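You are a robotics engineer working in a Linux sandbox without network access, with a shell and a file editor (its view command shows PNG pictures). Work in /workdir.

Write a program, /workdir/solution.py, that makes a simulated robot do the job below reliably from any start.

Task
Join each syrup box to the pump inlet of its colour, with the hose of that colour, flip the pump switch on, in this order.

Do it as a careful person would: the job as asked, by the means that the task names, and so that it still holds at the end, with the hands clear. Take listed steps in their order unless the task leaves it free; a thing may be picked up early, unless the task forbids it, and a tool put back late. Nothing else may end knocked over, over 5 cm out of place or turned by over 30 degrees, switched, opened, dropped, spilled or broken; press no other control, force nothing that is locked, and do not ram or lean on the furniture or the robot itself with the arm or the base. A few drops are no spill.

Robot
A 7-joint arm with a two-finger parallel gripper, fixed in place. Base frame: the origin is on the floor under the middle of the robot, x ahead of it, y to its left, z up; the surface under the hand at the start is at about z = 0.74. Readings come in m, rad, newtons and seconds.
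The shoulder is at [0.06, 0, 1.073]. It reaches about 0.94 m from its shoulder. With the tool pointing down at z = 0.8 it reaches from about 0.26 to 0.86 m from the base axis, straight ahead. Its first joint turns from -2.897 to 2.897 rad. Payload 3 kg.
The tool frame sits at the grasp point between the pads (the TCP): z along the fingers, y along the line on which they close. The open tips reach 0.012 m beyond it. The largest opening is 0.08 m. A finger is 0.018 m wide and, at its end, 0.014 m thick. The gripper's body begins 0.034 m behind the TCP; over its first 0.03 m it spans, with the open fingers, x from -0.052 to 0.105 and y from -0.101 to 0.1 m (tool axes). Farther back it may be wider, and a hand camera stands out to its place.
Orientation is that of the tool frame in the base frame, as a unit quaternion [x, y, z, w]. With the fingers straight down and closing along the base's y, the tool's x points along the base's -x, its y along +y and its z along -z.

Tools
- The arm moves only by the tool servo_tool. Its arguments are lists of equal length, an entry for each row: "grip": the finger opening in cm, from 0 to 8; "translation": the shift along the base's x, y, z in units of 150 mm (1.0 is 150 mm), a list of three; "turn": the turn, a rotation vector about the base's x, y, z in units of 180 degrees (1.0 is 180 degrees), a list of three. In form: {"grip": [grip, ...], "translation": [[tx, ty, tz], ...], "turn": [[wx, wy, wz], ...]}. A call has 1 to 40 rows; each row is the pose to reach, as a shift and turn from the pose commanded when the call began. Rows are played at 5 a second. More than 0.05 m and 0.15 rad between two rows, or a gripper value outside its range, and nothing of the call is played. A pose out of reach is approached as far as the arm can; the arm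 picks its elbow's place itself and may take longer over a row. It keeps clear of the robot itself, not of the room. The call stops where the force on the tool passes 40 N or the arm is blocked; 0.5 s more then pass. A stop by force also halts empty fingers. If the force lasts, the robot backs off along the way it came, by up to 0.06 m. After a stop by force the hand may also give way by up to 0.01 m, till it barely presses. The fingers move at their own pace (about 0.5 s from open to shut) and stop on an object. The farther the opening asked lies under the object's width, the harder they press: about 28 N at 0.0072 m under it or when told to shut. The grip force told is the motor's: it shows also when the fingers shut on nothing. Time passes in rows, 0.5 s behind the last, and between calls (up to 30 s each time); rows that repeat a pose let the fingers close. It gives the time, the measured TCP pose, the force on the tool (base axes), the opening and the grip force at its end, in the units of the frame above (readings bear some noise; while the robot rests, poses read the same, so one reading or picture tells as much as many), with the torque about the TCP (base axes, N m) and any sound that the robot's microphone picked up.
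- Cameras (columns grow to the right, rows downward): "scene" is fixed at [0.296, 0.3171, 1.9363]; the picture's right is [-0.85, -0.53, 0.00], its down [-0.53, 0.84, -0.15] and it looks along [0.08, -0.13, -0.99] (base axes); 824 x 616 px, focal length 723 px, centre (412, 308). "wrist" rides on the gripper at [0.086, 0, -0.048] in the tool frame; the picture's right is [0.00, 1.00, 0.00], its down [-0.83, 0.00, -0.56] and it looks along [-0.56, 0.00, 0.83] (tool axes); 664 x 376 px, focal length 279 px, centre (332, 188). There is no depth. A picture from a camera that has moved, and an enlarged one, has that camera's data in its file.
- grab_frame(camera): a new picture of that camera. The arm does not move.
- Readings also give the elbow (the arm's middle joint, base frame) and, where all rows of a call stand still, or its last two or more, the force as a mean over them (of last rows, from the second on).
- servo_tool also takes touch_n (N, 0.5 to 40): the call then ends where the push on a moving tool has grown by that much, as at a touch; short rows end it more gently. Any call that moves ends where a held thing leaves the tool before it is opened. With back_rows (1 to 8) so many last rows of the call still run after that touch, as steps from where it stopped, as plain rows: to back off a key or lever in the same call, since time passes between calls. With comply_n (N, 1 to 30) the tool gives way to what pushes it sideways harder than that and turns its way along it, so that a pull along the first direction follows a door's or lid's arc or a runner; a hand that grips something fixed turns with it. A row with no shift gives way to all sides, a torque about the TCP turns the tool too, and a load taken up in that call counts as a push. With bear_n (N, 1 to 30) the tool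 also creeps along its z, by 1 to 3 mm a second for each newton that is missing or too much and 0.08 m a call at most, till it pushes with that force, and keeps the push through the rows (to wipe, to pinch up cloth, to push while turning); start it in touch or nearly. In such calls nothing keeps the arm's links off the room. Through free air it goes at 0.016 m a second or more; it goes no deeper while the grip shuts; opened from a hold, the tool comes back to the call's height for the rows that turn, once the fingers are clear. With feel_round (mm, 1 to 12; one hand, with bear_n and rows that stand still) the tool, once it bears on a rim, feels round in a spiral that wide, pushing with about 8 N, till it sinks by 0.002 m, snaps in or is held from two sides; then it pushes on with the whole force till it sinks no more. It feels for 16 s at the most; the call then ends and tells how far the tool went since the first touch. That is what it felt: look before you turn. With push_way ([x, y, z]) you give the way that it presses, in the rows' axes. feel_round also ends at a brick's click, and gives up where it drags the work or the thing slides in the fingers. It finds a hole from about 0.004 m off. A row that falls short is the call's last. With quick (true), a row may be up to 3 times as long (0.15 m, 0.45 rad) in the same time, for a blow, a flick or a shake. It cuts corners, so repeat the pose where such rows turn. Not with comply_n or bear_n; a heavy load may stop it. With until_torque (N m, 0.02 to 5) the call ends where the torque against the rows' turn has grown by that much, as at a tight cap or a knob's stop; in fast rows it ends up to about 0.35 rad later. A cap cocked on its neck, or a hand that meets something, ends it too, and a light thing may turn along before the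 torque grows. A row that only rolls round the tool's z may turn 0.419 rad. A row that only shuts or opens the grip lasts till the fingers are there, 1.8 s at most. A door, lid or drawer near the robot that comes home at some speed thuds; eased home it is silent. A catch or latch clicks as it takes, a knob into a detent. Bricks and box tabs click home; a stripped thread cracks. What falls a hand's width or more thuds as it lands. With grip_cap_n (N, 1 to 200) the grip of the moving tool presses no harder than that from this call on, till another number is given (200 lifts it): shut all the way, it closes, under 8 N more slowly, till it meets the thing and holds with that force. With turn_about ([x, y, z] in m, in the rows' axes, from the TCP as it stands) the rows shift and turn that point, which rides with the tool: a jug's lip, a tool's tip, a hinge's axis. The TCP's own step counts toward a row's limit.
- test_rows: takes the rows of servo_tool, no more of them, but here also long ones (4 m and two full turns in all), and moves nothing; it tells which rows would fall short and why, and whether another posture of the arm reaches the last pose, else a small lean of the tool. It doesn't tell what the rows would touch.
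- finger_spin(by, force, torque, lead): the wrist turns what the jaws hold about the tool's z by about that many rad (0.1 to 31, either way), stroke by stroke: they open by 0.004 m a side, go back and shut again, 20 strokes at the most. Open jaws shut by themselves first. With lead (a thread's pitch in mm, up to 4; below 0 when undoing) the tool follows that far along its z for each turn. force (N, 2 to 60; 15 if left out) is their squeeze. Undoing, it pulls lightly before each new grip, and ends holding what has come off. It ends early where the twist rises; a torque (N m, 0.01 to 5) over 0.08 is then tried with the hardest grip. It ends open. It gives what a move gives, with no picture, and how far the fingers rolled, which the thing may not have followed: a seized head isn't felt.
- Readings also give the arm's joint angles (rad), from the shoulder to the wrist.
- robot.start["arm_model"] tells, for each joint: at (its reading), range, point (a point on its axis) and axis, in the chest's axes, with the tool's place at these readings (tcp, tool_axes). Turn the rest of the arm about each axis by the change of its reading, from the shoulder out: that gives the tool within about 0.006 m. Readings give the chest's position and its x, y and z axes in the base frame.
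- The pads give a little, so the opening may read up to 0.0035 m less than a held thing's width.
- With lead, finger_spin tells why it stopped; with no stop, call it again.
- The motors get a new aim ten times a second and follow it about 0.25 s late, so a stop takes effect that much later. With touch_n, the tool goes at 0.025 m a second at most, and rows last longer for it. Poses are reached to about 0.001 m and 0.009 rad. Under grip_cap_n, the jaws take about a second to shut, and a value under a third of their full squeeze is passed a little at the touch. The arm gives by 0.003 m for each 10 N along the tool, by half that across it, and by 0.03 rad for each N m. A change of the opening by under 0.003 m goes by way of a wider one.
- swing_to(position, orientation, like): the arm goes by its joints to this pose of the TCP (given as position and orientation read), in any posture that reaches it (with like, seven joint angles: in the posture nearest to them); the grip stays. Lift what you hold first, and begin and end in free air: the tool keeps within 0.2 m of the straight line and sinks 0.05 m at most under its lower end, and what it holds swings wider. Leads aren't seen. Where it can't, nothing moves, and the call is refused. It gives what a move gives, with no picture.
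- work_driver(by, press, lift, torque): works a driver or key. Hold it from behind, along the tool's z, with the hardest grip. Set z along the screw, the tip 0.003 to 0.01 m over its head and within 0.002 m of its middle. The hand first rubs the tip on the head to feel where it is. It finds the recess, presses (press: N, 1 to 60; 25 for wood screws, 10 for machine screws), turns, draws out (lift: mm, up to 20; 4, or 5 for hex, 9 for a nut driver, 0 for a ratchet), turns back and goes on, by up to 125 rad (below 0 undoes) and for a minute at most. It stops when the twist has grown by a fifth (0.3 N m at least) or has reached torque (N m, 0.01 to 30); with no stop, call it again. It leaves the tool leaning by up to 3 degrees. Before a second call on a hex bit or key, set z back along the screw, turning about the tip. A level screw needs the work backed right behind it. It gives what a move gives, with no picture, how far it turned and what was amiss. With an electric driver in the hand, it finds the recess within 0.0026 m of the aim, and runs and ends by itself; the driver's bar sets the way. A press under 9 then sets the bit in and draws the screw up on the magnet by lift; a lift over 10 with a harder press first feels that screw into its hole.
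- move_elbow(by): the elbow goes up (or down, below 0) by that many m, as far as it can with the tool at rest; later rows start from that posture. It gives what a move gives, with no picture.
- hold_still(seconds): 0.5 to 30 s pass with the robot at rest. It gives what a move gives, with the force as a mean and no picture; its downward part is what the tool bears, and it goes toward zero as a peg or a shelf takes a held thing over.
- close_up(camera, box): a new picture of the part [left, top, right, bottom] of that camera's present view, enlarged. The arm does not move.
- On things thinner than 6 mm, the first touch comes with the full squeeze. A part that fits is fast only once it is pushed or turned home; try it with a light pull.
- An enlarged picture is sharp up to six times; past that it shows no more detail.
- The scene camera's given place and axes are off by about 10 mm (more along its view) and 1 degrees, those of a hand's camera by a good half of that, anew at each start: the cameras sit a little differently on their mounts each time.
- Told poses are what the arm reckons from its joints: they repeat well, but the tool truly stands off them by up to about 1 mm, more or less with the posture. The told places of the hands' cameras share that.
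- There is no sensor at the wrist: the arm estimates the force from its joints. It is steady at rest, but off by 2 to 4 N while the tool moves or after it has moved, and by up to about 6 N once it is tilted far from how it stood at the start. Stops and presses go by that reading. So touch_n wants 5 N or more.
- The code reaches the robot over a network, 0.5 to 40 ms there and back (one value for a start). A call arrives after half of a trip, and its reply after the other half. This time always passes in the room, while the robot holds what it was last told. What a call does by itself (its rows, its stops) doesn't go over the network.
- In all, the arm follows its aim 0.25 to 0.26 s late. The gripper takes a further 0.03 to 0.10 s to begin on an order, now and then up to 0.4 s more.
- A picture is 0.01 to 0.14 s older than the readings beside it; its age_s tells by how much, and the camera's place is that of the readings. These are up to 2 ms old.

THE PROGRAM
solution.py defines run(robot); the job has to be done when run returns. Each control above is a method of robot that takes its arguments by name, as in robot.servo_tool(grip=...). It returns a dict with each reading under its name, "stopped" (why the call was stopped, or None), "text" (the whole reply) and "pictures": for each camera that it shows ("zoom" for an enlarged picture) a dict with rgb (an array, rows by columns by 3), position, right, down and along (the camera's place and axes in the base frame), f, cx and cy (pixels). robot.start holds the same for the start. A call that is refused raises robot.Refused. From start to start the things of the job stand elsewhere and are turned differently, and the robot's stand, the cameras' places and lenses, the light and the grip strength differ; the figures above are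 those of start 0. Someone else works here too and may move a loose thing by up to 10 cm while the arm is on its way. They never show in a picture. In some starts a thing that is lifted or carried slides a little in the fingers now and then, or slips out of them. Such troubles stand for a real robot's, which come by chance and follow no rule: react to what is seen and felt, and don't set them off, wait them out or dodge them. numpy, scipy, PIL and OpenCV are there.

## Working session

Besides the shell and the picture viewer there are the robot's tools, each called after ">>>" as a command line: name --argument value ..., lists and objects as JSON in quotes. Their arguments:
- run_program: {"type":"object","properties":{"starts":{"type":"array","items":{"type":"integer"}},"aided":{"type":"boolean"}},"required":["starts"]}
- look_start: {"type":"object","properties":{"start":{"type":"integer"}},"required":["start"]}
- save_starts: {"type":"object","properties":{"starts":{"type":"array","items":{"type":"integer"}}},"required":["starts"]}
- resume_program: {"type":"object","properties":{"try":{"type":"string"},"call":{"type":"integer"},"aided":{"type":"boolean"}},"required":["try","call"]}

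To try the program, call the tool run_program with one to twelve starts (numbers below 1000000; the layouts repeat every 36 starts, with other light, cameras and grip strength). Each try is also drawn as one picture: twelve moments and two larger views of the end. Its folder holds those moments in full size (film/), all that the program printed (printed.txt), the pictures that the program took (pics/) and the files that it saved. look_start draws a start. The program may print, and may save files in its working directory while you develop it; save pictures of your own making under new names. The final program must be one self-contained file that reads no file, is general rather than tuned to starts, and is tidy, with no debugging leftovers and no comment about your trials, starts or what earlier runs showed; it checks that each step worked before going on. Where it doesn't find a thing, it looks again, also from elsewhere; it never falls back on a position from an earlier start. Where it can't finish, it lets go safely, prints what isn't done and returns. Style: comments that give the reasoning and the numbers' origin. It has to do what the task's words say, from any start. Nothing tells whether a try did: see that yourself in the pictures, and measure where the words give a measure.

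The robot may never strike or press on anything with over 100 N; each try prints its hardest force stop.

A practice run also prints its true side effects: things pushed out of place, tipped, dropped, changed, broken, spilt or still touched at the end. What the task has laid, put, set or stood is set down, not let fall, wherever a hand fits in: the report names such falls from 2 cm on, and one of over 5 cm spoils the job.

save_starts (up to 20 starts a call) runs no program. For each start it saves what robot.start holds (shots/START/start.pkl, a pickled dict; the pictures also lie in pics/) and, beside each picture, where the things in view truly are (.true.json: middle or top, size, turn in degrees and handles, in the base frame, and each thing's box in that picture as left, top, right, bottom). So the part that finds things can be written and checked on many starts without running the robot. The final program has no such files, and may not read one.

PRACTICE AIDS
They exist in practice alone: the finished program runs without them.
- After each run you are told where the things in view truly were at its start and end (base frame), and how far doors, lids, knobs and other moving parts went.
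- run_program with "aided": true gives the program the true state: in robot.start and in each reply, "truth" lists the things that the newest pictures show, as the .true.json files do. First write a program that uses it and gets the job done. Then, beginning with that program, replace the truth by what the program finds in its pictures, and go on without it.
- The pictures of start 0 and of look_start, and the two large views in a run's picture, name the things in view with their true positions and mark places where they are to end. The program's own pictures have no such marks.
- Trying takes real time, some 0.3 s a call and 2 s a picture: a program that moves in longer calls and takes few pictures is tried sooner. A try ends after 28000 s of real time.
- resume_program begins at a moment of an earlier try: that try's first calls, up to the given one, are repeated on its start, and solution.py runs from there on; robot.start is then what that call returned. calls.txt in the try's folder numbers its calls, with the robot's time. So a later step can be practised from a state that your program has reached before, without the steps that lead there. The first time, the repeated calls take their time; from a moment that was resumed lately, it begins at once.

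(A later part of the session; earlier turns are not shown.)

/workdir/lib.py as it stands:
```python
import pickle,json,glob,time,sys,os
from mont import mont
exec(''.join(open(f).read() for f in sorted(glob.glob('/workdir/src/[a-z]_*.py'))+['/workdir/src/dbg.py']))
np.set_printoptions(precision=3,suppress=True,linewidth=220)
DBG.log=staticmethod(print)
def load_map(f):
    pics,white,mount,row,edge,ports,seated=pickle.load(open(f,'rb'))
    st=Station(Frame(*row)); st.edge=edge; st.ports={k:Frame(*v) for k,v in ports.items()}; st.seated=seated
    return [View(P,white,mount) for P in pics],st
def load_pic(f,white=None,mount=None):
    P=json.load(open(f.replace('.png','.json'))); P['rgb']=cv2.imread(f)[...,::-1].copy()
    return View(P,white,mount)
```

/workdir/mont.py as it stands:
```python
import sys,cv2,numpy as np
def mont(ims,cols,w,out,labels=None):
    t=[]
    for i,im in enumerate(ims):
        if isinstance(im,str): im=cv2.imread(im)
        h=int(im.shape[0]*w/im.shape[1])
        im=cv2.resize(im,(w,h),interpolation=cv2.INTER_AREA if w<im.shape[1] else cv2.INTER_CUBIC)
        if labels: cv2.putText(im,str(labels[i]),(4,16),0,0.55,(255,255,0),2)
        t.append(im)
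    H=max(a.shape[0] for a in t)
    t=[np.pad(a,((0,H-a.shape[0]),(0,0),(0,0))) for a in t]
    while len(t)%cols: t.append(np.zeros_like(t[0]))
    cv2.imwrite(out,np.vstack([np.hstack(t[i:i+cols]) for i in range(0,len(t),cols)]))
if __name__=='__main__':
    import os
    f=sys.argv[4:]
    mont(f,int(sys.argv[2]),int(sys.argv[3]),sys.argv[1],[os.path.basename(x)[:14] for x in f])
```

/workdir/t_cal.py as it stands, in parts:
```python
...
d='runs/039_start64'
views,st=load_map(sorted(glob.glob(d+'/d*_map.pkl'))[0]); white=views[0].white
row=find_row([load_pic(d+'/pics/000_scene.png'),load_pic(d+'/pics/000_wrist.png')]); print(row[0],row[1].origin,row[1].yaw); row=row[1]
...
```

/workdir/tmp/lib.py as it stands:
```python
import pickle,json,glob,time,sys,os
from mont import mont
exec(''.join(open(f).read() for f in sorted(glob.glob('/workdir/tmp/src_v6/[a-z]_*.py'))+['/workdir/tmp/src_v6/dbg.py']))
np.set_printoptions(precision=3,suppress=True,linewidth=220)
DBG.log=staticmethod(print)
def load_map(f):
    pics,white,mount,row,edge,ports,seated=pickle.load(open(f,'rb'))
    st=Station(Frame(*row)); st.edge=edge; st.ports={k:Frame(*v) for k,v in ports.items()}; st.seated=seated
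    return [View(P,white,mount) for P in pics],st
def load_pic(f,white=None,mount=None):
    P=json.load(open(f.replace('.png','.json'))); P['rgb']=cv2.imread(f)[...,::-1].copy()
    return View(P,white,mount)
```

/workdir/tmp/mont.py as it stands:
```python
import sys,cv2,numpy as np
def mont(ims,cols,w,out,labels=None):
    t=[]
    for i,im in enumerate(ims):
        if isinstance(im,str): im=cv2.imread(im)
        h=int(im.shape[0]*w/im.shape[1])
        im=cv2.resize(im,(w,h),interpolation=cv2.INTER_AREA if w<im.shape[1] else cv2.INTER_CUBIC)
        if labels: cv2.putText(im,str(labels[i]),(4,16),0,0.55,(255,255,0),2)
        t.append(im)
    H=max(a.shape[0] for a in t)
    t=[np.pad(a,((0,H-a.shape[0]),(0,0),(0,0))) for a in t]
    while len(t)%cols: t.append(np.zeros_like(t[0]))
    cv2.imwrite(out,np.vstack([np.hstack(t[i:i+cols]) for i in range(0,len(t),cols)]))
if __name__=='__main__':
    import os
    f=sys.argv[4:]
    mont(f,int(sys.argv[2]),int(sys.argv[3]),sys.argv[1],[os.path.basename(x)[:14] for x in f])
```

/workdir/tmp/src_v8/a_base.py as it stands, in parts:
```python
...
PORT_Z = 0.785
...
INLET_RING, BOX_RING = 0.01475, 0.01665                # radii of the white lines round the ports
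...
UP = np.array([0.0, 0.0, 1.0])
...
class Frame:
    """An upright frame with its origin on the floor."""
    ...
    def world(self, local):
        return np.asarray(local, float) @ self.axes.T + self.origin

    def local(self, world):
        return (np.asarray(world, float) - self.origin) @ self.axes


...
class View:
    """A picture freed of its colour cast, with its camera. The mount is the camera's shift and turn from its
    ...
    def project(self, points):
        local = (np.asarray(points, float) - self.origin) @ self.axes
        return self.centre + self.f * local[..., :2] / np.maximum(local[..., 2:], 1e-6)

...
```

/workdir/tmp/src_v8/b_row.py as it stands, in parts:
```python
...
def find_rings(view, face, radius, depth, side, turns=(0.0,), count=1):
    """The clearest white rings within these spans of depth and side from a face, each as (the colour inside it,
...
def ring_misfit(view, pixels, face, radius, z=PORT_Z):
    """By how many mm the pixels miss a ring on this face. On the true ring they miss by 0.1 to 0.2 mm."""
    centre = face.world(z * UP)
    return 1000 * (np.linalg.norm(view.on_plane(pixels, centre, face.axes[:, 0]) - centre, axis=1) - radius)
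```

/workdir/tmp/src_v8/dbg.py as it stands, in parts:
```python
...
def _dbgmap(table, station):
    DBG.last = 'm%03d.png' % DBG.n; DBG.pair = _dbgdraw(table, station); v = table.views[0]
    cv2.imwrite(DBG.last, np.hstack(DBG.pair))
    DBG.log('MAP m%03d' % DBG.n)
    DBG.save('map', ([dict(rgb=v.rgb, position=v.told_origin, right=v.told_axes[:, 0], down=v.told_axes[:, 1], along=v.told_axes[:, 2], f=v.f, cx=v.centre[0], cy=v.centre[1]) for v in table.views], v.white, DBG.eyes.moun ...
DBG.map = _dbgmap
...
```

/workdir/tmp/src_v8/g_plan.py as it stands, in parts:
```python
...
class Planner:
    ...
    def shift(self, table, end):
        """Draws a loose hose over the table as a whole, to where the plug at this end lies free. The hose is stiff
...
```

```bash
cd /workdir && cat src/g_plan.py
```

```text
# ------------------------------------------------------------------------------------- Choosing the next step
# Plans are compared by cost. A cost of about 1 stands for one drawback that may well spoil the step.

# The fingers lean toward a plug's tip, so that the hand's body stays clear of the pump and of the taller boxes.
# With much more than 30 degrees the camera would meet the table while the plug is picked up.
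TILTS = {"inlet": np.radians(20), "box": np.radians(29)}
GRIP_BEHIND = 0.0125    # the TCP is so far behind a plug's middle: the finger tips then stop short of the port
OPENING = 0.026         # 5 mm to spare on each side of a plug, and yet narrow enough between hoses
CARRY = PORT_Z + 0.05   # a plug is carried over the joined hoses, and low enough to leave its own hose slack
HOSE_SPAN = 0.31        # how far a plug lies from the joined end of its wavy hose
# What the hand needs on the table: the open fingers, those round a plug, and the camera behind a plug.
FOOTPRINT = grid(np.linspace(-0.009, 0.009, 4), np.linspace(-0.026, 0.026, 9), [0.0])
AROUND_PLUG = np.r_[FOOTPRINT - [0.0075, 0, 0], grid(np.linspace(-0.028, 0.022, 6), [0.0], [0.0])]
UNDER_CAMERA = grid([-0.137, -0.122, -0.107], [-0.012, 0, 0.012], [0.0])


def grips_at(points, yaws, tilt, behind=0.0):
    """Poses with the finger tips 1 mm over the table and the TCP so far behind these points."""
    yaws = np.asarray(yaws, float)
    poses = np.zeros(yaws.shape + (6,))
    poses[..., 0] = points[..., 0] - behind * np.cos(yaws)
    poses[..., 1] = points[..., 1] - behind * np.sin(yaws)
    poses[..., 2] = TABLE + 0.001 + 0.009 * np.sin(tilt) + 0.012 * np.cos(tilt)
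    poses[..., 3], poses[..., 4] = yaws, tilt
    return poses


def about_face(poses, turned):
    """Where turned, the same lean of the fingers with the camera on the other side."""
    return np.where(np.asarray(turned)[..., None], poses * [1, 1, 1, 1, -1, -1] + [0, 0, 0, np.pi, 0, 0], poses)


def shortfall(value, wanted):
    """1 for none of what is wanted, falling to 0 for all of it."""
    return np.maximum(1 - value / wanted, 0)


def awkward(poses):
    """A cost for poses within 20 degrees of the last joint's ends, within 0.1 m of full reach, or cramped."""
    radius = np.linalg.norm(poses[..., :2] - SHOULDER[:2], axis=-1)
    return (5 * np.maximum(abs(facing(poses) - np.radians(45)) - np.radians(145), 0)
            + 30 * np.maximum(radius - 0.76, 0) + 20 * cramp(poses))


class End:
    """A free end of a hose and the port that it belongs in. The root is the hose's other end. A plug that is not
    seen is a guess; it may be hanging over the table's edge."""

    def __init__(self, port, face, plug, root, seen, hanging=False):
        self.port, self.face, self.plug, self.root = port, face, plug, root
        self.seen, self.hanging = seen, hanging
        self.colour, self.kind = port
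        self.turned = self.needs_turning(grips_at(plug.centre, plug.yaw, 0.0))

    def winding(self, poses):
        """The facing from which the hand turns the plug to its port the short way; the long way curls the hose."""
        return wrap(poses[..., 3] - self.face.yaw) + wrap(self.face.yaw - azimuth_of(poses))

    def needs_turning(self, poses):
        """The last joint turns only 119 degrees to the right. Beyond 90 the hand takes the plug with its camera
        ahead, which then passes over the pump; it could not pass over a box."""
        return (self.kind == "inlet") & (self.winding(poses) < np.radians(-90))

    def grip(self, plug, tilt=None):
        return about_face(grips_at(plug.centre, plug.yaw, tilt or TILTS[self.kind], GRIP_BEHIND), self.turned)

    def journey(self):
        """The hand's rough way from the plug to the port."""
        pick = self.grip(self.plug)
        before, home = (about_face(pose_at(self.face.world([u, 0, z]), self.face.yaw, TILTS[self.kind]), self.turned)
                        for u, z in ((-0.075, CARRY), (-0.02, PORT_Z + PLUG_RADIUS)))
        return [pick, *steps_along([shifted(pick, (CARRY - pick[2]) * UP), before], 0.15, 0.7), home]


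class Planner:
    """The hand is 0.2 m wide, so it cannot take a plug that lies near the boxes, nor one that lies against another
    hose or off the table. Such a hose is first taken wherever it lies free, and laid where its plug does."""
    MOVE_COST = 2.5  # a move gains less than a join, so any fair join goes first

    def __init__(self, arm, station):
        self.arm, self.station = arm, station
        # For each port the joins, the moves and the fetches from over the edge; and all places gripped so far.
        self.joins, self.moves, self.fallen, self.tried = Counter(), Counter(), Counter(), []
        self.random = np.random.default_rng(0)

    def ends(self, table, colour):
        """The plugs are alike, so the outer end of a loose hose goes to the box and the inner one to the pump."""
        station, points = self.station, table.hoses[colour]
        anchor = station.anchor(colour)
        if len(points) < 100:  # a map has 40 points for each cm of hose
            return
        u, v, _ = station.row.local(points).T
        if anchor:
            roots = {"box" if anchor == "inlet" else "inlet": station.ports[colour, anchor].world([-0.04, 0, PORT_Z])}
        elif u.min() < station.edge and np.ptp(v[u > station.edge - 0.01]) < HOSE_SPAN / 3:
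            # It runs straight off the table, so the end that is left on it is made fast at the pump.
            roots = {"inlet": points[u.argmin()]}
        else:
            order = np.argsort(station.side_of(colour) * v)
            roots = {"box": np.median(points[order[:40]], 0), "inlet": np.median(points[order[-40:]], 0)}
        for kind, root in roots.items():
            port, face = (colour, kind), station.ports[colour, kind]
            last = np.median(points[np.argsort(table.lengths(colour, root)(points))[-40:]], 0)
            span = np.linalg.norm(last - root)
            plugs = [plug for plug in table.plugs[colour] if anchor or np.linalg.norm(plug.centre - root) > span / 2]
            if plugs:
                yield End(port, face, max(plugs, key=lambda plug: np.linalg.norm(plug.centre - root)), root, True)
                continue
            yaw, off_table = bearing(last - root), station.row.local(last)[0] < station.edge + 0.01
            last = last + off_table * max(HOSE_SPAN - span, 0) * heading(yaw)
            yield End(port, face, Plug(last, yaw), root, False, off_table and span < HOSE_SPAN - 0.05)

    def burden(self, table, end):
        """How far out on this hose an unfinished one lies on it, as a share of its length: there the other shows
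        in a break. The break at the plug's own ferrule does not count."""
        others = set(self.station.unfinished(1, self.station.side_of(end.colour))) - {end.colour}
        tree = cKDTree(np.vstack([end.root, *(table.hoses[colour] for colour in others)])[:, :2])
        covered = [point for point in table.breaks[end.colour]
                   if tree.query(point[:2])[0] < 0.003 and np.linalg.norm(point - end.plug.centre) > 0.035 * end.seen]
        return table.lengths(end.colour, end.root)(np.array([end.root, *covered])).max() / HOSE_SPAN

    def rank(self, table, end):
        """Loose hoses go first, from the table's edge inward and with their inlet ends, which draws each of them
        out of the others' way. Of second ends the uppermost goes first, since one from below would drag the others
        into folds; then they follow from the outermost inlet inward, as their hoses lie in that order."""
        station = self.station
        if station.anchor(end.colour):
            slot = station.row.local(station.ports[end.colour, "inlet"].origin)[1]
            DBG.log('burden', end.port, round(self.burden(table, end), 2))
            return 8 + 4 * self.burden(table, end) + 10 * (INLET_SLOTS[-1] - abs(slot))
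        lane = station.row.local((end.plug.centre + end.root) / 2)[0] - station.edge
        return 5 * lane + 5 * (end.kind == "box")

    def tries_at(self, point):
        return sum(np.linalg.norm(point[:2] - spot[:2]) < 0.012 for spot in self.tried)

    def choose(self, table, colours, may_move):
        """The end to work on and the way on which to move its hose, or None for that if its plug can be taken."""
        ranks = {end: self.rank(table, end) for colour in colours for end in self.ends(table, colour)}
        # A step that has been tried over and over waits for the others.
        plans = [(rank + 0.3 * self.joins[end.port] ** 2 + self.pick_cost(table, end), end, None)
                 for end, rank in ranks.items()]
        for end in sorted(ranks, key=ranks.get):
            least = ranks[end] + 0.1 * self.moves[end.port] ** 2 + self.MOVE_COST
            if may_move and least < min(plan[0] for plan in plans):
                cost, way = (self.fetch if self.station.anchor(end.colour) else self.shift)(table, end)
                plans.append((least + 0.3 * cost, end, way))
        plans = [plan for plan in plans if plan[0] < (np.inf if may_move else self.MOVE_COST)]
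        return min(plans, key=lambda plan: plan[0])[1:] if plans else (None, None)

    def pick_cost(self, table, end):
        """The cost of taking the plug as it lies. The map is good to about 3 mm, so that much room is the least."""
        if not end.seen:
            return np.inf
        station, plug = self.station, end.plug
        pose, spot = end.grip(plug), pose_at(plug.centre, plug.yaw, 0.0)
        clearance, beside = station.clearance(pose), table.room(end.colour, spot, AROUND_PLUG)
        inside = station.row.local(plug.centre)[0] - station.edge
        DBG.log('pick?', end.port, np.round(station.row.local(plug.centre) * 1e3), 'yaw %.0f facing %.0f' % (np.degrees(wrap(plug.yaw - station.row.yaw)), np.degrees(facing(pose))), 'turned' * int(end.turned), 'clear %.3f beside %.3f' % (clearance, beside), self.tries_at(plug.centre))
        if (clearance < 0.005 or beside < 0.003 or inside < -0.005 or self.tries_at(plug.centre) > 1
                or (end.winding(pose) < np.radians(-115) and not end.turned)
                or not self.arm.reaches(raised(pose, CRUISE), pose)):
            return np.inf
        return (shortfall(beside, 0.008) + 10 * cramp(pose)
                + 0.3 * shortfall(table.room(end.colour, spot, UNDER_CAMERA), 0.005))

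    def hose_grips(self, table, end):
        """Poses that take hold of this end's plug or of a plain piece of its hose, with their costs. Best is an
        upright hand square to a straight piece that lies on the table, clear of the other hoses."""
        station, colour, points = self.station, end.colour, table.hoses[end.colour]
        tree, holds, poses, costs = cKDTree(points[:, :2]), [], [], []
        if end.seen:
            holds = [(end.plug.world([x, 0, 0]), end.plug.yaw, 0.8, [0]) for x in (-0.008, 0.002, 0.012)]
        for seed in points[np.unique(np.round(points[:, :2] / 0.008), axis=0, return_index=True)[1]]:
            middle = points[tree.query_ball_point(seed[:2], 0.008)].mean(0)
            # A piece twice as long as a finger is wide; a bend or a second strand makes it too broad.
            piece = points[tree.query_ball_point(middle[:2], 0.018)]
            if len(piece) < 20:
                continue
            spreads, axes = np.linalg.eigh(np.cov(piece[:, :2].T))
            width, length = np.sqrt(12 * abs(spreads))
            if width < 0.015 and length > 0.026:
                holds.append((middle, bearing(axes[:, 1]), 60 * width, [-20, 0, 20]))
        for middle, yaw, cost, skews in holds:
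            for way, skew, tilt in grid([0, np.pi], np.radians(skews), np.radians([0, 25])):
                pose = grips_at(middle, yaw + way + skew, tilt, 0.007 * tilt)
                pose[2] = max(pose[2], middle[2] - 0.003)
                poses.append(pose)
                costs.append(cost + 15 * (middle[2] - TABLE) + abs(skew) + tilt + self.tries_at(middle))
        poses, costs = np.reshape(poses, (-1, 6)), np.array(costs)
        if len(poses):
            beside = table.room(colour, poses, FOOTPRINT)
            costs += shortfall(beside, 0.008) + 2 * (beside < 0.003) + awkward(poses)
            costs += 2 * shortfall(station.row.local(poses[:, :3])[:, 0] - station.edge, 0.008)
            costs[station.clearance(poses) < 0.006] = np.inf
        return poses, costs

    def landing_costs(self, table, end, centres, yaws):
        """How badly the plug would lie at these places for being taken. A hose that is let go springs back by
        some centimetres, so that much room is asked for. Each further move chooses a little more at random."""
        picks = grips_at(centres, yaws, TILTS[end.kind], GRIP_BEHIND)
        picks = about_face(picks, end.needs_turning(picks))
        return (3 * shortfall(self.station.clearance(picks), 0.03) + awkward(picks)
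                + 3 * shortfall(table.room(end.colour, grips_at(centres, yaws, 0.0), AROUND_PLUG), 0.04) ** 1.5
                + 2 * shortfall(self.station.row.local(centres)[:, 0] - self.station.edge, 0.06)
                + 0.1 * self.moves[end.port] * self.random.standard_normal(len(centres)))

    def first_open(self, plans):
        """The cheapest of these (cost, way) that is clear and within reach."""
        for cost, way in sorted(plans, key=lambda plan: plan[0])[:40]:
            if (cost < np.inf and self.station.clearance(np.array(steps_along(way, 0.02, 0.2))).min() > 0.005
                    and self.arm.reaches(raised(way[0], CRUISE), *way)):
                DBG.shift(self.station, cost, way)
                return cost, way
        return np.inf, None

    def shift(self, table, end):
        """Draws a loose hose over the table as a whole, to where the plug at this end lies free. The hose is stiff
        enough to be reckoned as rigid."""
        station, row, plug = self.station, self.station.row, end.plug
        points = table.hoses[end.colour][::20]
        # Another loose hose that touches this one may come along.
        own = cKDTree(table.hoses[end.colour][:, :2])
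        towed = [table.hoses[other][::20] for other in HUES if len(table.hoses[other]) and not station.anchor(other)
                 and np.sort(own.query(table.hoses[other][:, :2])[0])[:10].max() < 0.004]
        u, v, turns = grid(np.arange(station.edge + 0.04, -0.08, 0.01),
                           row.local(plug.centre)[1] + np.arange(-0.2, 0.21, 0.02),
                           np.radians([0, 10, -10, 25, -25, 50, -50])).T
        centres = row.world(np.c_[u, v, np.full(len(u), plug.centre[2])])
        body, convoy = (spun(np.vstack([*part, plug.centre]) - plug.centre, turns) + centres[:, None]
                        for part in ([points], towed))
        length = np.linalg.norm(centres - plug.centre, axis=1)
        inward = station.side_of(end.colour) * (row.local(plug.centre)[1] - v)
        # Wanted: a short but real move, not toward the other side's hoses, with all of it on the table (whose
        # ends are 0.64 m from the pump's middle) and off the boxes.
        costs = (self.landing_costs(table, end, centres, plug.yaw + turns)
                 + 2 * abs(turns) + 3 * length + 2 * (length < 0.02) + 30 * np.maximum(inward, 0)
                 + shortfall(row.local(body)[..., 0].min(1) - station.edge, 0.03)
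                 + shortfall(row.local(convoy)[..., 0].min(1) - station.edge, 0.03)
                 + 40 * np.maximum(abs(row.local(body)[..., 1]).max(1) - 0.58, 0)
                 + 0.5 * shortfall(station.gap(body).min(1), 0.015))
        best = np.argsort(costs)[:100]
        grips, grip_costs = self.hose_grips(table, end)
        # The nearer the grip is to the plug, the surer the plug follows it.
        grip_costs += 6 * np.linalg.norm(grips[:, :3] - plug.centre, axis=1) + 0.2 * abs(wrap(grips[:, 3] - row.yaw))
        plans = []
        for k in np.argsort(grip_costs)[:80]:
            grip = grips[k]
            goals = np.tile(grip, (len(best), 1))
            goals[:, :2] = (centres[best] + spun(grip[:3] - plug.centre, turns[best])[:, 0])[:, :2]
            goals[:, 3] += turns[best]
            along = (goals[:, :3] - grip[:3]) @ row.axes[:, 1]
            # A piece of over 0.15 m that is pushed ahead of the fingers veers off.
            ahead = (np.sign(along)[:, None] * ((points - grip[:3]) @ row.axes[:, 1])).max(1)
            total = (grip_costs[k] + costs[best] + awkward(goals) + 60 * abs(along) * np.maximum(ahead - 0.15, 0)
                     + 0.7 * shortfall(table.room(end.colour, goals, FOOTPRINT), 0.005)
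                     + shortfall(row.local(goals[:, :3])[:, 0] - station.edge, 0.02))
            for j in np.argsort(total)[:2]:
                # Lifted over its neighbours, the hose goes mostly lengthwise first, to get out from among them.
                corner = shifted(grip + 0.3 * (goals[j] - grip), 0.4 * along[j] * row.axes[:, 1])
                way = [grip, *(shifted(pose, 0.02 * UP) for pose in (grip, corner, goals[j])), goals[j]]
                plans.append((total[j], way))
                DBG.note(way, end, centres[best[j]], plug.yaw + turns[best[j]])
        return self.first_open(plans)

    def fetch(self, table, end):
        """Lifts a hose that is joined at one end, swings it round that end and lays it along the table. The spoke
        runs from the joined end to the grip, and the tail from there to the plug."""
        station, row, root = self.station, self.station.row, end.root
        toward = np.sign((station.ports[end.port].origin - root) @ row.axes[:, 1])
        sides, angles, bends = grid([1, -1], np.radians([35, 45, 55, 65, 75]), np.radians([0, 15, 30, 45])).T
        outward = row.yaw + np.pi
        spokes, tails = outward - sides * angles, outward - sides * (angles + bends)
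        # A hanging tail has bends that are not seen. Each time it falls off again, it is turned farther in.
        extra = end.hanging * np.radians(15 + 25 * (self.fallen[end.port] % 3))
        grips, grip_costs = self.hose_grips(table, end)
        # At rest the hose's waves shorten it by up to 15 %. The farther out the grip, the shorter the loose tail.
        spans = np.maximum(np.linalg.norm(grips[:, :3] - root, axis=1), 0.85 * table.lengths(end.colour, root)(grips))
        grip_costs = np.where(spans > 0.13, grip_costs + 8 * np.maximum(0.28 - spans, 0)
                              + 25 * np.maximum(0.19 - spans, 0), np.inf)
        plans = []
        for k in np.argsort(grip_costs)[:60]:
            # The spoke stays 4 % slack on the table and 8 % in the air, since 11 N would pull the plug out.
            grip, span = grips[k], 0.96 * spans[k]
            tail = np.linalg.norm(end.plug.centre - grip[:3]) if end.seen else max(HOSE_SPAN - spans[k], 0.03)
            now = end.plug.yaw if end.hanging else bearing(end.plug.world([0.03 * end.seen, 0, 0]) - grip[:3])
            goals = np.tile(grip, (len(tails), 1))
            goals[:, :3] = root + np.sqrt(span ** 2 - 0.03 ** 2) * spun([1.0, 0, 0], spokes)[:, 0]
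            goals[:, 2] = grips_at(root, 0.0, grip[4])[2]
            goals[:, 3] += wrap(tails - now) - sides * extra
            centres = goals[:, :3] + tail * spun([1.0, 0, 0], tails)[:, 0]
            # Wanted: the plug 0.14 m before the boxes, where the hand fits, in a new place and on its port's side.
            total = (grip_costs[k] + self.landing_costs(table, end, centres, tails) + awkward(goals)
                     + 15 * abs(row.local(centres)[:, 0] + 0.14) + abs(bends - np.radians(25))
                     + 2 * end.seen * shortfall(np.linalg.norm(centres - end.plug.centre, axis=1), 0.05)
                     + (4 if end.kind == "box" else 1) * (sides != toward)
                     + 0.5 * shortfall(table.room(end.colour, goals, FOOTPRINT), 0.005))
            total[station.clearance(goals) < 0.008] = np.inf
            # The tail droops under its plug, so the hand goes high and tips it up, both in step with its length.
            hub = np.r_[root[:2], TABLE + 0.04 + 0.75 * tail]
            radius = np.sqrt(max((0.96 * span) ** 2 - (hub[2] - PORT_Z) ** 2, 0.06 ** 2))
            first, leaning = bearing(grip[:3] - root), turn(np.cross(heading(now), UP), 3.3 * tail) @ attitude(grip)
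            for j in np.argsort(total)[:2]:
                arch = [pose_of(hub + radius * heading(first + share * wrap(spokes[j] - first)),
                                turn(UP, share * (goals[j, 3] - grip[3])) @ leaning) for share in np.linspace(0, 1, 4)]
                way = [grip, shifted(grip, 0.02 * UP), *arch, shifted(goals[j], 0.02 * UP), goals[j]]
                plans.append((total[j], way))
                DBG.note(way, end, centres[j], tails[j])
        return self.first_open(plans)
```

```bash
cd /workdir && grep -n -B28 -A3 "did not latch" runs/039_start*/log.txt | cut -c1-230 | grep -v "swing\|refused" | head -150
```

```text
runs/039_start60/log.txt-59-fit yellow [0.4699 0.1365 0.7464] [83.2  0.2] agree 38.0
runs/039_start60/log.txt-60-  t46.5 [0.4678, 0.1237, 0.7759] [83.2, 20.2, -0.2] F [1.1, 1.1, 0.9] w 0.0261 q [0.2, 0.4, 0.1, 2.5, 1.2, 0.3, -2.3]   
runs/039_start60/log.txt-61-  t48.4 [0.4683, 0.124, 0.7552] [83.3, 20.0, -0.2] F [0.7, 0.1, 0.4] w 0.0261 q [0.2, 0.4, 0.1, 2.5, 1.3, 0.3, -2.4]   
runs/039_start60/log.txt-62-  t49.3 [0.4683, 0.124, 0.7551] [83.3, 20.0, -0.2] F [0.9, 0.6, 0.3] w 0.0152 q [0.2, 0.4, 0.1, 2.5, 1.3, 0.3, -2.4]   
runs/039_start60/log.txt-63-  t50.9 [0.4676, 0.124, 0.8353] [83.4, 20.0, -0.1] F [4.2, 0.1, -1.0] w 0.0152 q [0.3, 0.1, 0.0, 2.6, 1.0, 0.4, -2.1]   
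runs/039_start60/log.txt-64-  t53.8 [0.5998, 0.0905, 0.8455] [-0.0, 20.0, -0.1] F [0.7, 0.7, -1.3] w 0.0152 q [0.9, 0.4, -0.5, 2.4, 0.9, 0.1, -0.5]   
runs/039_start60/log.txt-65-aim ('yellow', 'inlet') 42 [-5.4  0.5  2.5] 31
runs/039_start60/log.txt-66-  t55.8 [0.6242, 0.091, 0.796] [-0.0, 20.0, -0.1] F [1.6, -1.2, 2.0] w 0.0152 q [0.7, 0.6, -0.3, 2.2, 1.0, 0.1, -0.6]   
runs/039_start60/log.txt-67-  t57.7 [0.6359, 0.0909, 0.796] [-0.0, 20.0, -0.1] F [0.1, 0.6, 0.9] w 0.0152 q [0.7, 0.6, -0.4, 2.2, 1.0, 0.1, -0.6]   
runs/039_start60/log.txt-68-  t58.4 [0.6364, 0.0909, 0.7958] [-0.0, 19.9, -0.1] F [-5.0, -0.2, 0.3] w 0.0152 q [0.7, 0.6, -0.4, 2.2, 1.0, 0.1, -0.6]   
runs/039_start60/log.txt-69-  t59.1 [0.6366, 0.0908, 0.7957] [-0.0, 19.7, -0.1] F [-12.8, 0.1, 2.0] w 0.0152 q [0.7, 0.6, -0.4, 2.2, 1.0, 0.1, -0.6]   
runs/039_start60/log.txt-70-  t59.8 [0.6372, 0.0913, 0.7944] [-0.0, 19.6, -0.1] F [-13.8, -1.9, 1.9] w 0.0152 q [0.7, 0.6, -0.4, 2.2, 1.0, 0.1, -0.6]   
runs/039_start60/log.txt-71-  t60.5 [0.6376, 0.0913, 0.7937] [-0.0, 19.3, -0.1] F [-18.9, -1.3, -0.1] w 0.0152 q [0.7, 0.6, -0.4, 2.2, 1.0, 0.1, -0.6]   
runs/039_start60/log.txt-72-FEEL
runs/039_start60/log.txt-73-  t62.0 [0.6281, 0.0913, 0.7962] [-0.1, 20.0, -0.1] F [0.6, -0.1, 0.2] w 0.0149 q [0.7, 0.6, -0.3, 2.2, 1.0, 0.1, -0.6]   
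runs/039_start60/log.txt-74-  t80.3 [0.6468, 0.0866, 0.7901] [-0.6, 20.2, -1.6] F [-0.2, -0.4, 0.5] w 0.0152 q [0.7, 0.7, -0.4, 2.2, 1.0, 0.1, -0.5] stopped in row 4: it sank and bears again, or is held from two sides; the c  [0.0
runs/039_start60/log.txt-75-  t82.0 [0.6366, 0.0863, 0.7898] [-0.8, 20.2, -1.6] F [0.5, -1.8, 1.5] w 0.0152 q [0.7, 0.6, -0.4, 2.2, 1.0, 0.1, -0.6]   
runs/039_start60/log.txt-76-  t82.7 [0.6385, 0.0859, 0.7899] [-0.6, 20.2, -1.6] F [0.1, -1.0, -1.2] w 0.0152 q [0.7, 0.6, -0.4, 2.2, 1.0, 0.1, -0.6]   
runs/039_start60/log.txt-77-  t83.4 [0.6408, 0.0862, 0.7898] [-0.6, 20.2, -1.6] F [0.5, 0.2, -0.5] w 0.0152 q [0.7, 0.6, -0.4, 2.2, 1.0, 0.1, -0.5]   
runs/039_start60/log.txt-78-  t84.1 [0.643, 0.0865, 0.7897] [-0.6, 20.2, -1.6] F [-0.9, -0.6, -1.9] w 0.0152 q [0.7, 0.6, -0.4, 2.2, 1.0, 0.1, -0.5]   
runs/039_start60/log.txt-79-  t84.8 [0.6444, 0.086, 0.79] [-0.6, 20.2, -1.6] F [0.8, 0.2, -0.9] w 0.0152 q [0.7, 0.6, -0.4, 2.2, 1.0, 0.1, -0.5]   
runs/039_start60/log.txt-80-  t85.5 [0.6464, 0.0865, 0.7897] [-0.6, 20.2, -1.6] F [0.5, 0.5, -0.1] w 0.0152 q [0.7, 0.7, -0.4, 2.2, 0.9, 0.1, -0.5]   
runs/039_start60/log.txt-81-  t86.2 [0.6468, 0.0865, 0.7898] [-0.8, 20.2, -1.6] F [-6.8, -1.6, 2.3] w 0.0152 q [0.7, 0.7, -0.4, 2.2, 0.9, 0.1, -0.5]   
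runs/039_start60/log.txt-82-  t87.0 [0.6475, 0.0863, 0.7891] [-0.8, 20.0, -1.6] F [-8.8, 0.3, 0.4] w 0.0152 q [0.7, 0.7, -0.4, 2.2, 0.9, 0.1, -0.5]   
runs/039_start60/log.txt-83-  t87.7 [0.6484, 0.0862, 0.7882] [-0.8, 20.0, -1.6] F [-9.1, 1.0, 0.0] w 0.0152 q [0.7, 0.7, -0.4, 2.1, 0.9, 0.1, -0.5]   
runs/039_start60/log.txt-84-  t88.4 [0.6502, 0.0864, 0.7871] [-0.7, 19.8, -1.5] F [-12.3, -1.6, -3.3] w 0.0152 q [0.7, 0.7, -0.4, 2.1, 0.9, 0.1, -0.5]   
runs/039_start60/log.txt-85-  t89.1 [0.6514, 0.0863, 0.7863] [-0.7, 19.7, -1.5] F [-13.6, -0.8, -6.0] w 0.0152 q [0.7, 0.7, -0.4, 2.1, 0.9, 0.1, -0.5]   
runs/039_start60/log.txt-86-  t90.8 [0.6271, 0.0859, 0.7864] [-0.7, 19.7, -1.3] F [0.3, 0.4, 1.6] w 0.0152 q [0.6, 0.6, -0.3, 2.2, 1.0, 0.0, -0.6]   
runs/039_start60/log.txt:87:TROUBLE the plug did not latch
runs/039_start60/log.txt-88-  t92.1 [0.6255, 0.0855, 0.8351] [-0.7, 19.7, -1.4] F [-0.5, 0.7, -0.5] w 0.0152 q [0.8, 0.5, -0.5, 2.3, 0.8, 0.1, -0.4]   
runs/039_start60/log.txt-89-  t93.2 [0.5855, 0.0905, 0.8155] [-0.2, 20.1, -0.1] F [0.3, 1.0, -0.2] w 0.0152 q [0.6, 0.5, -0.3, 2.4, 1.0, -0.0, -0.6]   
runs/039_start60/log.txt-90-  t94.1 [0.5851, 0.0903, 0.777] [-0.1, 20.1, -0.1] F [1.6, -1.1, 3.3] w 0.0152 q [0.4, 0.6, -0.0, 2.3, 1.1, -0.1, -0.7]   
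--
runs/039_start60/log.txt-508-  t591.5 [0.5682, -0.1655, 0.8014] [-66.7, 28.9, -0.0] F [0.7, 1.8, -0.7] w 0.0264 q [0.1, 0.5, -0.4, 2.3, -1.2, 0.2, 2.1]   
runs/039_start60/log.txt-509-fit yellow [ 0.5749 -0.1787  0.7451] [-63.7   9.7] agree 27.5
runs/039_start60/log.txt-510-  t592.3 [0.5691, -0.168, 0.7761] [-63.8, 28.9, 0.1] F [0.8, 1.6, 2.8] w 0.0264 q [0.3, 0.6, -0.6, 2.3, -1.2, 0.0, 2.1]   
runs/039_start60/log.txt-511-  t594.2 [0.5694, -0.1677, 0.7558] [-63.8, 28.9, 0.1] F [2.2, 0.8, 1.0] w 0.0264 q [0.4, 0.7, -0.7, 2.3, -1.0, -0.1, 2.0]   
runs/039_start60/log.txt-512-  t595.2 [0.5695, -0.1678, 0.7559] [-63.8, 28.9, 0.1] F [2.1, 1.2, 0.7] w 0.0149 q [0.4, 0.7, -0.7, 2.3, -1.0, -0.1, 2.0]   
runs/039_start60/log.txt-513-  t596.7 [0.569, -0.1677, 0.8347] [-63.8, 28.9, 0.0] F [0.1, -0.1, -1.3] w 0.0152 q [0.5, 0.5, -0.8, 2.4, -0.8, 0.1, 1.7]   
runs/039_start60/log.txt-514-  t597.8 [0.5852, -0.0943, 0.8418] [-32.1, 27.2, 0.3] F [0.4, -1.6, -0.3] w 0.0152 q [0.4, 0.4, -0.7, 2.4, -1.0, -0.1, 1.4]   
runs/039_start60/log.txt-515-  t599.0 [0.6015, -0.0211, 0.8482] [-0.5, 29.1, -0.1] F [1.3, -1.9, 1.0] w 0.0152 q [0.4, 0.5, -0.6, 2.4, -1.2, -0.4, 1.1]   
runs/039_start60/log.txt-516-aim ('yellow', 'box') 60 [ 1.2 -0.3 -0.2] 62
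runs/039_start60/log.txt-517-  t601.2 [0.6325, -0.022, 0.7959] [-0.5, 29.1, -0.1] F [2.0, -1.5, -0.4] w 0.0152 q [0.4, 0.7, -0.6, 2.2, -1.0, -0.4, 1.1]   
runs/039_start60/log.txt-518-  t602.9 [0.6436, -0.0216, 0.7942] [-0.6, 29.0, -0.2] F [-0.6, -2.1, -0.1] w 0.0152 q [0.3, 0.7, -0.5, 2.2, -1.1, -0.4, 1.1]   
runs/039_start60/log.txt-519-  t603.6 [0.645, -0.0221, 0.7945] [-0.5, 29.0, -0.1] F [-1.9, 0.4, -2.5] w 0.0152 q [0.3, 0.7, -0.5, 2.2, -1.1, -0.4, 1.1]   
runs/039_start60/log.txt-520-  t604.4 [0.6474, -0.0218, 0.7944] [-0.6, 29.0, -0.1] F [-1.7, -0.3, -2.0] w 0.0152 q [0.3, 0.7, -0.5, 2.2, -1.1, -0.4, 1.1]   
runs/039_start60/log.txt-521-  t605.1 [0.6485, -0.022, 0.7945] [-0.5, 28.8, -0.1] F [-4.6, 0.0, -2.2] w 0.0152 q [0.3, 0.7, -0.5, 2.2, -1.1, -0.4, 1.1]   
runs/039_start60/log.txt-522-  t605.8 [0.6495, -0.0217, 0.7945] [-0.6, 28.8, -0.2] F [-7.7, -1.4, -2.9] w 0.0152 q [0.3, 0.7, -0.5, 2.2, -1.1, -0.4, 1.1]   
runs/039_start60/log.txt-523-  t606.5 [0.6504, -0.022, 0.7945] [-0.5, 28.7, -0.1] F [-10.9, -1.0, -2.6] w 0.0152 q [0.2, 0.7, -0.5, 2.1, -1.1, -0.4, 1.1]   
runs/039_start60/log.txt-524-  t607.2 [0.6531, -0.0219, 0.7942] [-0.5, 29.0, -0.1] F [-12.5, -2.9, -2.5] w 0.0152 q [0.2, 0.7, -0.5, 2.1, -1.1, -0.4, 1.1]   
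runs/039_start60/log.txt-525-  t608.0 [0.654, -0.022, 0.7942] [-0.2, 29.7, -0.2] F [-25.3, 0.5, -9.8] w 0.0152 q [0.3, 0.7, -0.5, 2.1, -1.1, -0.4, 1.1]   
runs/039_start60/log.txt-526-FEEL
runs/039_start60/log.txt-527-  t609.7 [0.6399, -0.0221, 0.7959] [-0.6, 29.5, -0.1] F [7.5, -2.3, -1.7] w 0.0152 q [0.3, 0.7, -0.6, 2.2, -1.0, -0.4, 1.1]   
runs/039_start60/log.txt-528-  t612.2 [0.6477, -0.0225, 0.7943] [-0.3, 29.4, -0.2] F [1.9, -2.3, 0.7] w 0.0152 q [0.3, 0.7, -0.5, 2.2, -1.1, -0.4, 1.1] stopped in row 4: it sank and bears again, or is held from two sides; the c  [
runs/039_start60/log.txt-529-  t613.3 [0.6472, -0.0228, 0.7944] [-0.2, 29.3, -0.3] F [-3.4, -0.9, -1.0] w 0.0152 q [0.3, 0.7, -0.5, 2.2, -1.1, -0.4, 1.1] stopped in row 2: the force on the tool changed by as much as was asked; th 
runs/039_start60/log.txt-530-  t614.0 [0.6483, -0.0229, 0.7945] [-0.2, 29.5, -0.2] F [-6.5, 0.2, 2.3] w 0.0152 q [0.3, 0.7, -0.5, 2.2, -1.1, -0.4, 1.1]   
runs/039_start60/log.txt-531-  t614.7 [0.6501, -0.023, 0.7947] [-0.2, 29.5, -0.3] F [-8.3, 0.3, -5.4] w 0.0152 q [0.3, 0.7, -0.5, 2.2, -1.1, -0.4, 1.1]   
runs/039_start60/log.txt-532-  t615.4 [0.6522, -0.0233, 0.7951] [-0.2, 29.8, -0.3] F [-8.7, -0.5, 2.8] w 0.0152 q [0.3, 0.7, -0.5, 2.2, -1.1, -0.4, 1.1]   
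runs/039_start60/log.txt-533-  t616.1 [0.6541, -0.023, 0.795] [-0.2, 29.8, -0.2] F [-9.1, -0.2, -4.2] w 0.0152 q [0.3, 0.7, -0.5, 2.1, -1.1, -0.4, 1.1]   
runs/039_start60/log.txt-534-  t616.9 [0.6541, -0.023, 0.7951] [-0.2, 29.9, -0.2] F [-19.6, 0.5, -3.2] w 0.0152 q [0.3, 0.7, -0.5, 2.1, -1.1, -0.4, 1.1]   
runs/039_start60/log.txt-535-  t618.4 [0.6317, -0.0221, 0.7951] [-0.2, 30.2, 0.1] F [7.4, 0.4, -1.6] w 0.0152 q [0.4, 0.7, -0.6, 2.3, -1.0, -0.5, 1.0]  snap 
runs/039_start60/log.txt:536:TROUBLE the plug did not latch
runs/039_start60/log.txt-537-  t619.5 [0.6307, -0.0225, 0.8305] [-0.3, 29.7, -0.2] F [3.6, -0.9, -13.3] w 0.0152 q [0.3, 0.6, -0.5, 2.3, -1.1, -0.3, 1.1]   
runs/039_start60/log.txt-538-  t620.7 [0.6067, -0.0856, 0.8284] [-26.9, 27.9, 0.6] F [-1.3, -0.9, 0.5] w 0.0 q [0.4, 0.5, -0.7, 2.4, -0.9, -0.2, 1.2] the held thing left the tool; the commanded pose is now the measured one  
runs/039_start60/log.txt-539-  t624.2 [0.6063, -0.0845, 0.7581] [-26.9, 27.8, 0.8] F [2.2, 0.1, 4.8] w 0.0 q [0.4, 0.8, -0.7, 2.3, -0.7, -0.4, 1.2]   
```

```bash
cd /workdir && grep -h "^aim" runs/03[5-9]_*/log.txt | python3 -c "
import sys,re,numpy as np
R={'inlet':[], 'box':[]}
for l in sys.stdin:
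    m=re.match(r\"aim \('(\w+)', '(\w+)'\) (\d+) \[(.*)\] (\d+)\",l)
    if m: R[m[2]].append([int(m[3]),*map(float,m[4].split()),int(m[5])])
for k,v in R.items():
    v=np.array(v); print(k,len(v)); print(np.percentile(v,[0,1,5,25,50,75,95,99,100],axis=0).round(1))
"; grep -h "^fit" runs/03[5-9]_*/log.txt | python3 -c "
import sys,re,numpy as np
R=[]
for l in sys.stdin:
    m=re.match(r'fit (\w+) \[(.*?)\] \[(.*?)\] agree ([\d.]+)',l)
    if m: R.append([float(m[2].split()[2]),float(m[3].split()[1]),float(m[4])])
v=np.array(R);print(len(v));print(np.percentile(v,[0,1,5,25,50,75,95,99,100],axis=0).round(4))
"
```

```text
inlet 60
[[ 30.  -10.4  -9.4  -1.5  27. ]
 [ 31.8 -10.   -7.   -1.4  27.6]
 [ 36.   -5.5  -1.1  -0.7  30. ]
 [ 39.8  -0.5  -0.4  -0.2  33. ]
 [ 41.   -0.1  -0.1   0.   36.5]
 [ 45.    0.    0.1   0.2  39.2]
 [ 60.    0.2   0.5   0.9  52.1]
 [ 60.    0.4   0.6   2.5  62.4]
 [ 60.    0.4   0.7   2.5  63. ]]
box 116
[[28.  -3.5 -1.2 -2.  24. ]
 [34.2  0.  -1.1 -1.6 30.2]
 [37.   0.4 -0.7 -1.3 34.8]
 [49.   1.  -0.3 -0.8 41. ]
 [60.   1.6 -0.1 -0.6 49.5]
 [60.   1.9  0.2 -0.4 62. ]
 [60.   2.7  0.7  0.2 62. ]
 [60.   3.6  1.   1.1 62.8]
 [60.   3.7  1.2  1.3 63. ]]
254
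[[  0.7441 -13.5      1.    ]
 [  0.745  -10.129   16.06  ]
 [  0.7459  -4.41    25.5   ]
 [  0.7468  -1.      32.    ]
 [  0.7475  -0.05    36.75  ]
 [  0.7481   3.175   41.5   ]
 [  0.7576  11.935   44.175 ]
 [  0.7599  15.141   45.    ]
 [  0.7608  15.4     45.    ]]
```

```bash
cd /workdir && cat > t_aim.py <<'EOF'
from lib import *
import pickle
cases=[]
for d in sorted(glob.glob('runs/039_start*'))+sorted(glob.glob('runs/035_start*')):
    maps=sorted(glob.glob(d+'/d*_map.pkl'))
    if not maps: continue
    pics,white,mount,row,edge,ports,seated=pickle.load(open(maps[0],'rb'))
    for f in sorted(glob.glob(d+'/pics/*zoom.json')):
        P=json.load(open(f))
        o=np.array(P['position'])
        for k,v in ports.items():
            face=Frame(*v); l=face.local(o)
            if -0.22<l[0]<-0.1 and abs(l[1])<0.017 and 0.84<l[2]<0.885 and P['f']>500:
                view=load_pic(f.replace('.json','.png'),white,mount)
                px=view.project(face.world(PORT_Z*UP))
                if np.linalg.norm(px-view.size/2)<60:
                    radius=INLET_RING if k[1]=='inlet' else BOX_RING
                    for _,_,pixels in find_rings(view,face,radius,(-0.006,0.007),(-0.006,0.007)):
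                        if len(pixels)>=15:
                            view.rgb=view.image=view.hsv=None
                            cases.append((f,k,v,radius,pixels,dict(o=view.origin,a=view.axes,f=view.f,c=view.centre)))
pickle.dump(cases,open('tmp/aims.pkl','wb')); print(len(cases))
EOF
time python3 t_aim.py; ls runs | tail -30 | tr '\n' ' '
```

```text
168
031_start45 031_start50 031_start56 031_start58 031_start65 031_start72 032_start45 033_start45 034_start45 035_start147 035_start48 035_start49 035_start52 035_start53 035_start55 035_start57 035_start81 036_start57 037_start57 038_start50 039_start38 039_start60 039_start61 039_start62 039_start63 039_start64 039_start67 039_start68 039_start70 039_start71 
real	0m20.027s
user	0m16.036s
sys	0m1.514s
```

View /workdir/runs/039_start60/pics/044_zoom.png

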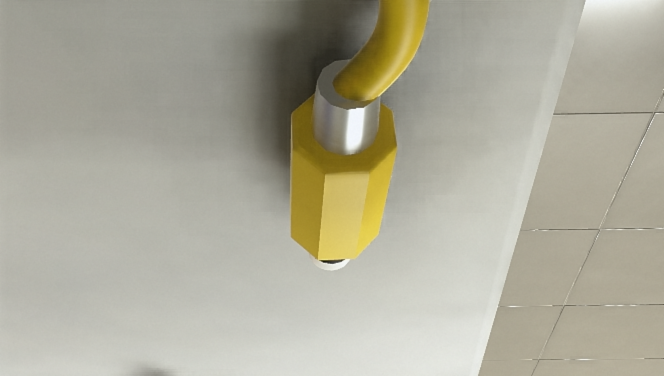

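```bash
cd /workdir && cat > t_aim2.py <<'EOF'
from lib import *
cases=pickle.load(open('tmp/aims.pkl','rb'))
out=[]
for f,k,v,radius,pixels,c in cases:
    view=View.__new__(View); view.origin,view.axes,view.f,view.centre=c['o'],c['a'],c['f'],c['c']
    face=Frame(*v)
    def ring(shift): return ring_misfit(view,pixels,Frame(face.world(shift),face.yaw),radius,PORT_Z+shift[2])
    a=least_squares(lambda s:np.r_[ring(s),s*[500,100,300]],np.zeros(3),loss='cauchy',f_scale=0.3,x_scale=1e-3)
    def soft(r): return 0.3*np.sign(r)*np.sqrt(np.log1p((r/0.3)**2))
    b=least_squares(lambda s:np.r_[soft(ring(s)),s*[100,100,1000]],np.zeros(3),x_scale=1e-3)
    c=least_squares(lambda s:np.r_[soft(ring(s)),s*[300,100,1000]],np.zeros(3),x_scale=1e-3)
    out.append((f,k,len(pixels),a.x*1e3,b.x*1e3,c.x*1e3,(abs(ring(a.x))<0.3).sum(),(abs(ring(b.x))<0.3).sum()))
for kind in ('inlet','box'):
    for j in (3,4,5):
        print(kind,j); print(np.percentile([o[j] for o in out if o[1][1]==kind],[0,5,50,95,100],axis=0).T.round(1))
for o in out:
    if abs(o[3]-o[4]).max()>1.5 or abs(o[3][2])>1.1: print(o[0][5:],*o[1:])
EOF
python3 t_aim2.py
```

```text
inlet 3
[[-10.4  -5.6  -0.1   0.2   0.4]
 [ -9.4  -1.1  -0.1   0.5   0.7]
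 [ -1.5  -0.7   0.    1.    2.5]]
inlet 4
[[-10.3  -2.7  -0.5   0.5   1.8]
 [ -9.4  -1.3  -0.1   0.5   0.8]
 [ -0.6  -0.2   0.    0.3   0.5]]
inlet 5
[[-8.7 -2.1 -0.4  0.4  1.2]
 [-9.4 -1.2 -0.1  0.5  0.8]
 [-0.9 -0.5  0.   0.2  0.4]]
box 3
[[-3.2  0.3  1.6  2.7  5.6]
 [-6.7 -0.7 -0.1  0.6  4.3]
 [-2.  -1.3 -0.6  0.4  1.3]]
box 4
[[-1.   0.   1.2  2.6  5.3]
 [-6.7 -0.7 -0.1  0.6  4.3]
 [-1.5 -1.  -0.4  0.1  0.7]]
box 5
[[-0.7  0.   1.   2.1  4.7]
 [-6.7 -0.7 -0.1  0.6  4.3]
 [-1.4 -0.9 -0.3  0.1  0.9]]
039_start60/pics/053_zoom.json ('yellow', 'inlet') 42 [-5.395  0.489  2.455] [-0.636  0.803  0.184] [-0.478  0.814  0.114] 30 30
039_start60/pics/733_zoom.json ('green', 'inlet') 55 [-0.458 -9.378 -1.266] [-2.684 -9.367 -0.178] [-2.116 -9.373 -0.44 ] 38 39
039_start62/pics/742_zoom.json ('blue', 'box') 41 [ 1.499 -0.255 -1.19 ] [ 0.42  -0.282 -0.695] [ 0.325 -0.291 -0.66 ] 35 34
039_start62/pics/796_zoom.json ('red', 'box') 54 [ 2.011  0.201 -1.13 ] [ 0.5    0.064 -0.403] [ 0.391  0.055 -0.356] 36 38
039_start64/pics/333_zoom.json ('orange', 'inlet') 43 [-0.024 -1.091  0.918] [ 1.534 -1.236  0.218] [ 1.138 -1.199  0.383] 33 32
039_start64/pics/624_zoom.json ('yellow', 'box') 60 [ 1.278 -0.536  1.215] [ 2.536 -0.594  0.671] [ 2.059 -0.573  0.858] 49 49
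039_start67/pics/077_zoom.json ('yellow', 'inlet') 41 [-7.115  0.35   2.535] [-1.471 -0.149  0.233] [-0.979 -0.198  0.052] 26 26
035_start48/pics/042_zoom.json ('yellow', 'inlet') 43 [-4.199 -0.857  1.314] [-2.211 -0.96   0.462] [-1.47  -1.019  0.2  ] 32 30
035_start53/pics/1033_zoom.json ('yellow', 'box') 60 [ 2.285  0.781 -1.661] [ 1.274  0.813 -1.225] [ 1.084  0.819 -1.152] 56 54
035_start53/pics/1064_zoom.json ('blue', 'box') 60 [ 2.239 -0.559 -2.04 ] [ 0.983 -0.552 -1.51 ] [ 0.811 -0.552 -1.441] 60 56
035_start53/pics/1117_zoom.json ('red', 'box') 60 [ 1.824 -0.079 -1.646] [ 0.946 -0.057 -1.287] [ 0.812 -0.054 -1.239] 60 60
035_start53/pics/441_zoom.json ('orange', 'box') 60 [ 0.839  0.523 -1.57 ] [-0.117  0.565 -1.14 ] [-0.1    0.565 -1.147] 53 52
035_start53/pics/622_zoom.json ('green', 'box') 60 [ 1.504 -0.436 -1.62 ] [ 0.594 -0.42  -1.232] [ 0.509 -0.419 -1.201] 60 57
035_start53/pics/922_zoom.json ('brown', 'box') 60 [ 2.489 -0.182 -1.347] [ 1.77  -0.165 -1.052] [ 1.535 -0.16  -0.968] 60 60
035_start55/pics/303_zoom.json ('orange', 'inlet') 41 [-1.017 -0.323 -1.458] [-2.767 -0.233 -0.629] [-2.177 -0.25  -0.854] 32 31
035_start55/pics/738_zoom.json ('blue', 'box') 38 [-3.184 -0.12   1.301] [-0.958  0.02   0.269] [-0.673  0.047  0.147] 28 26
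```

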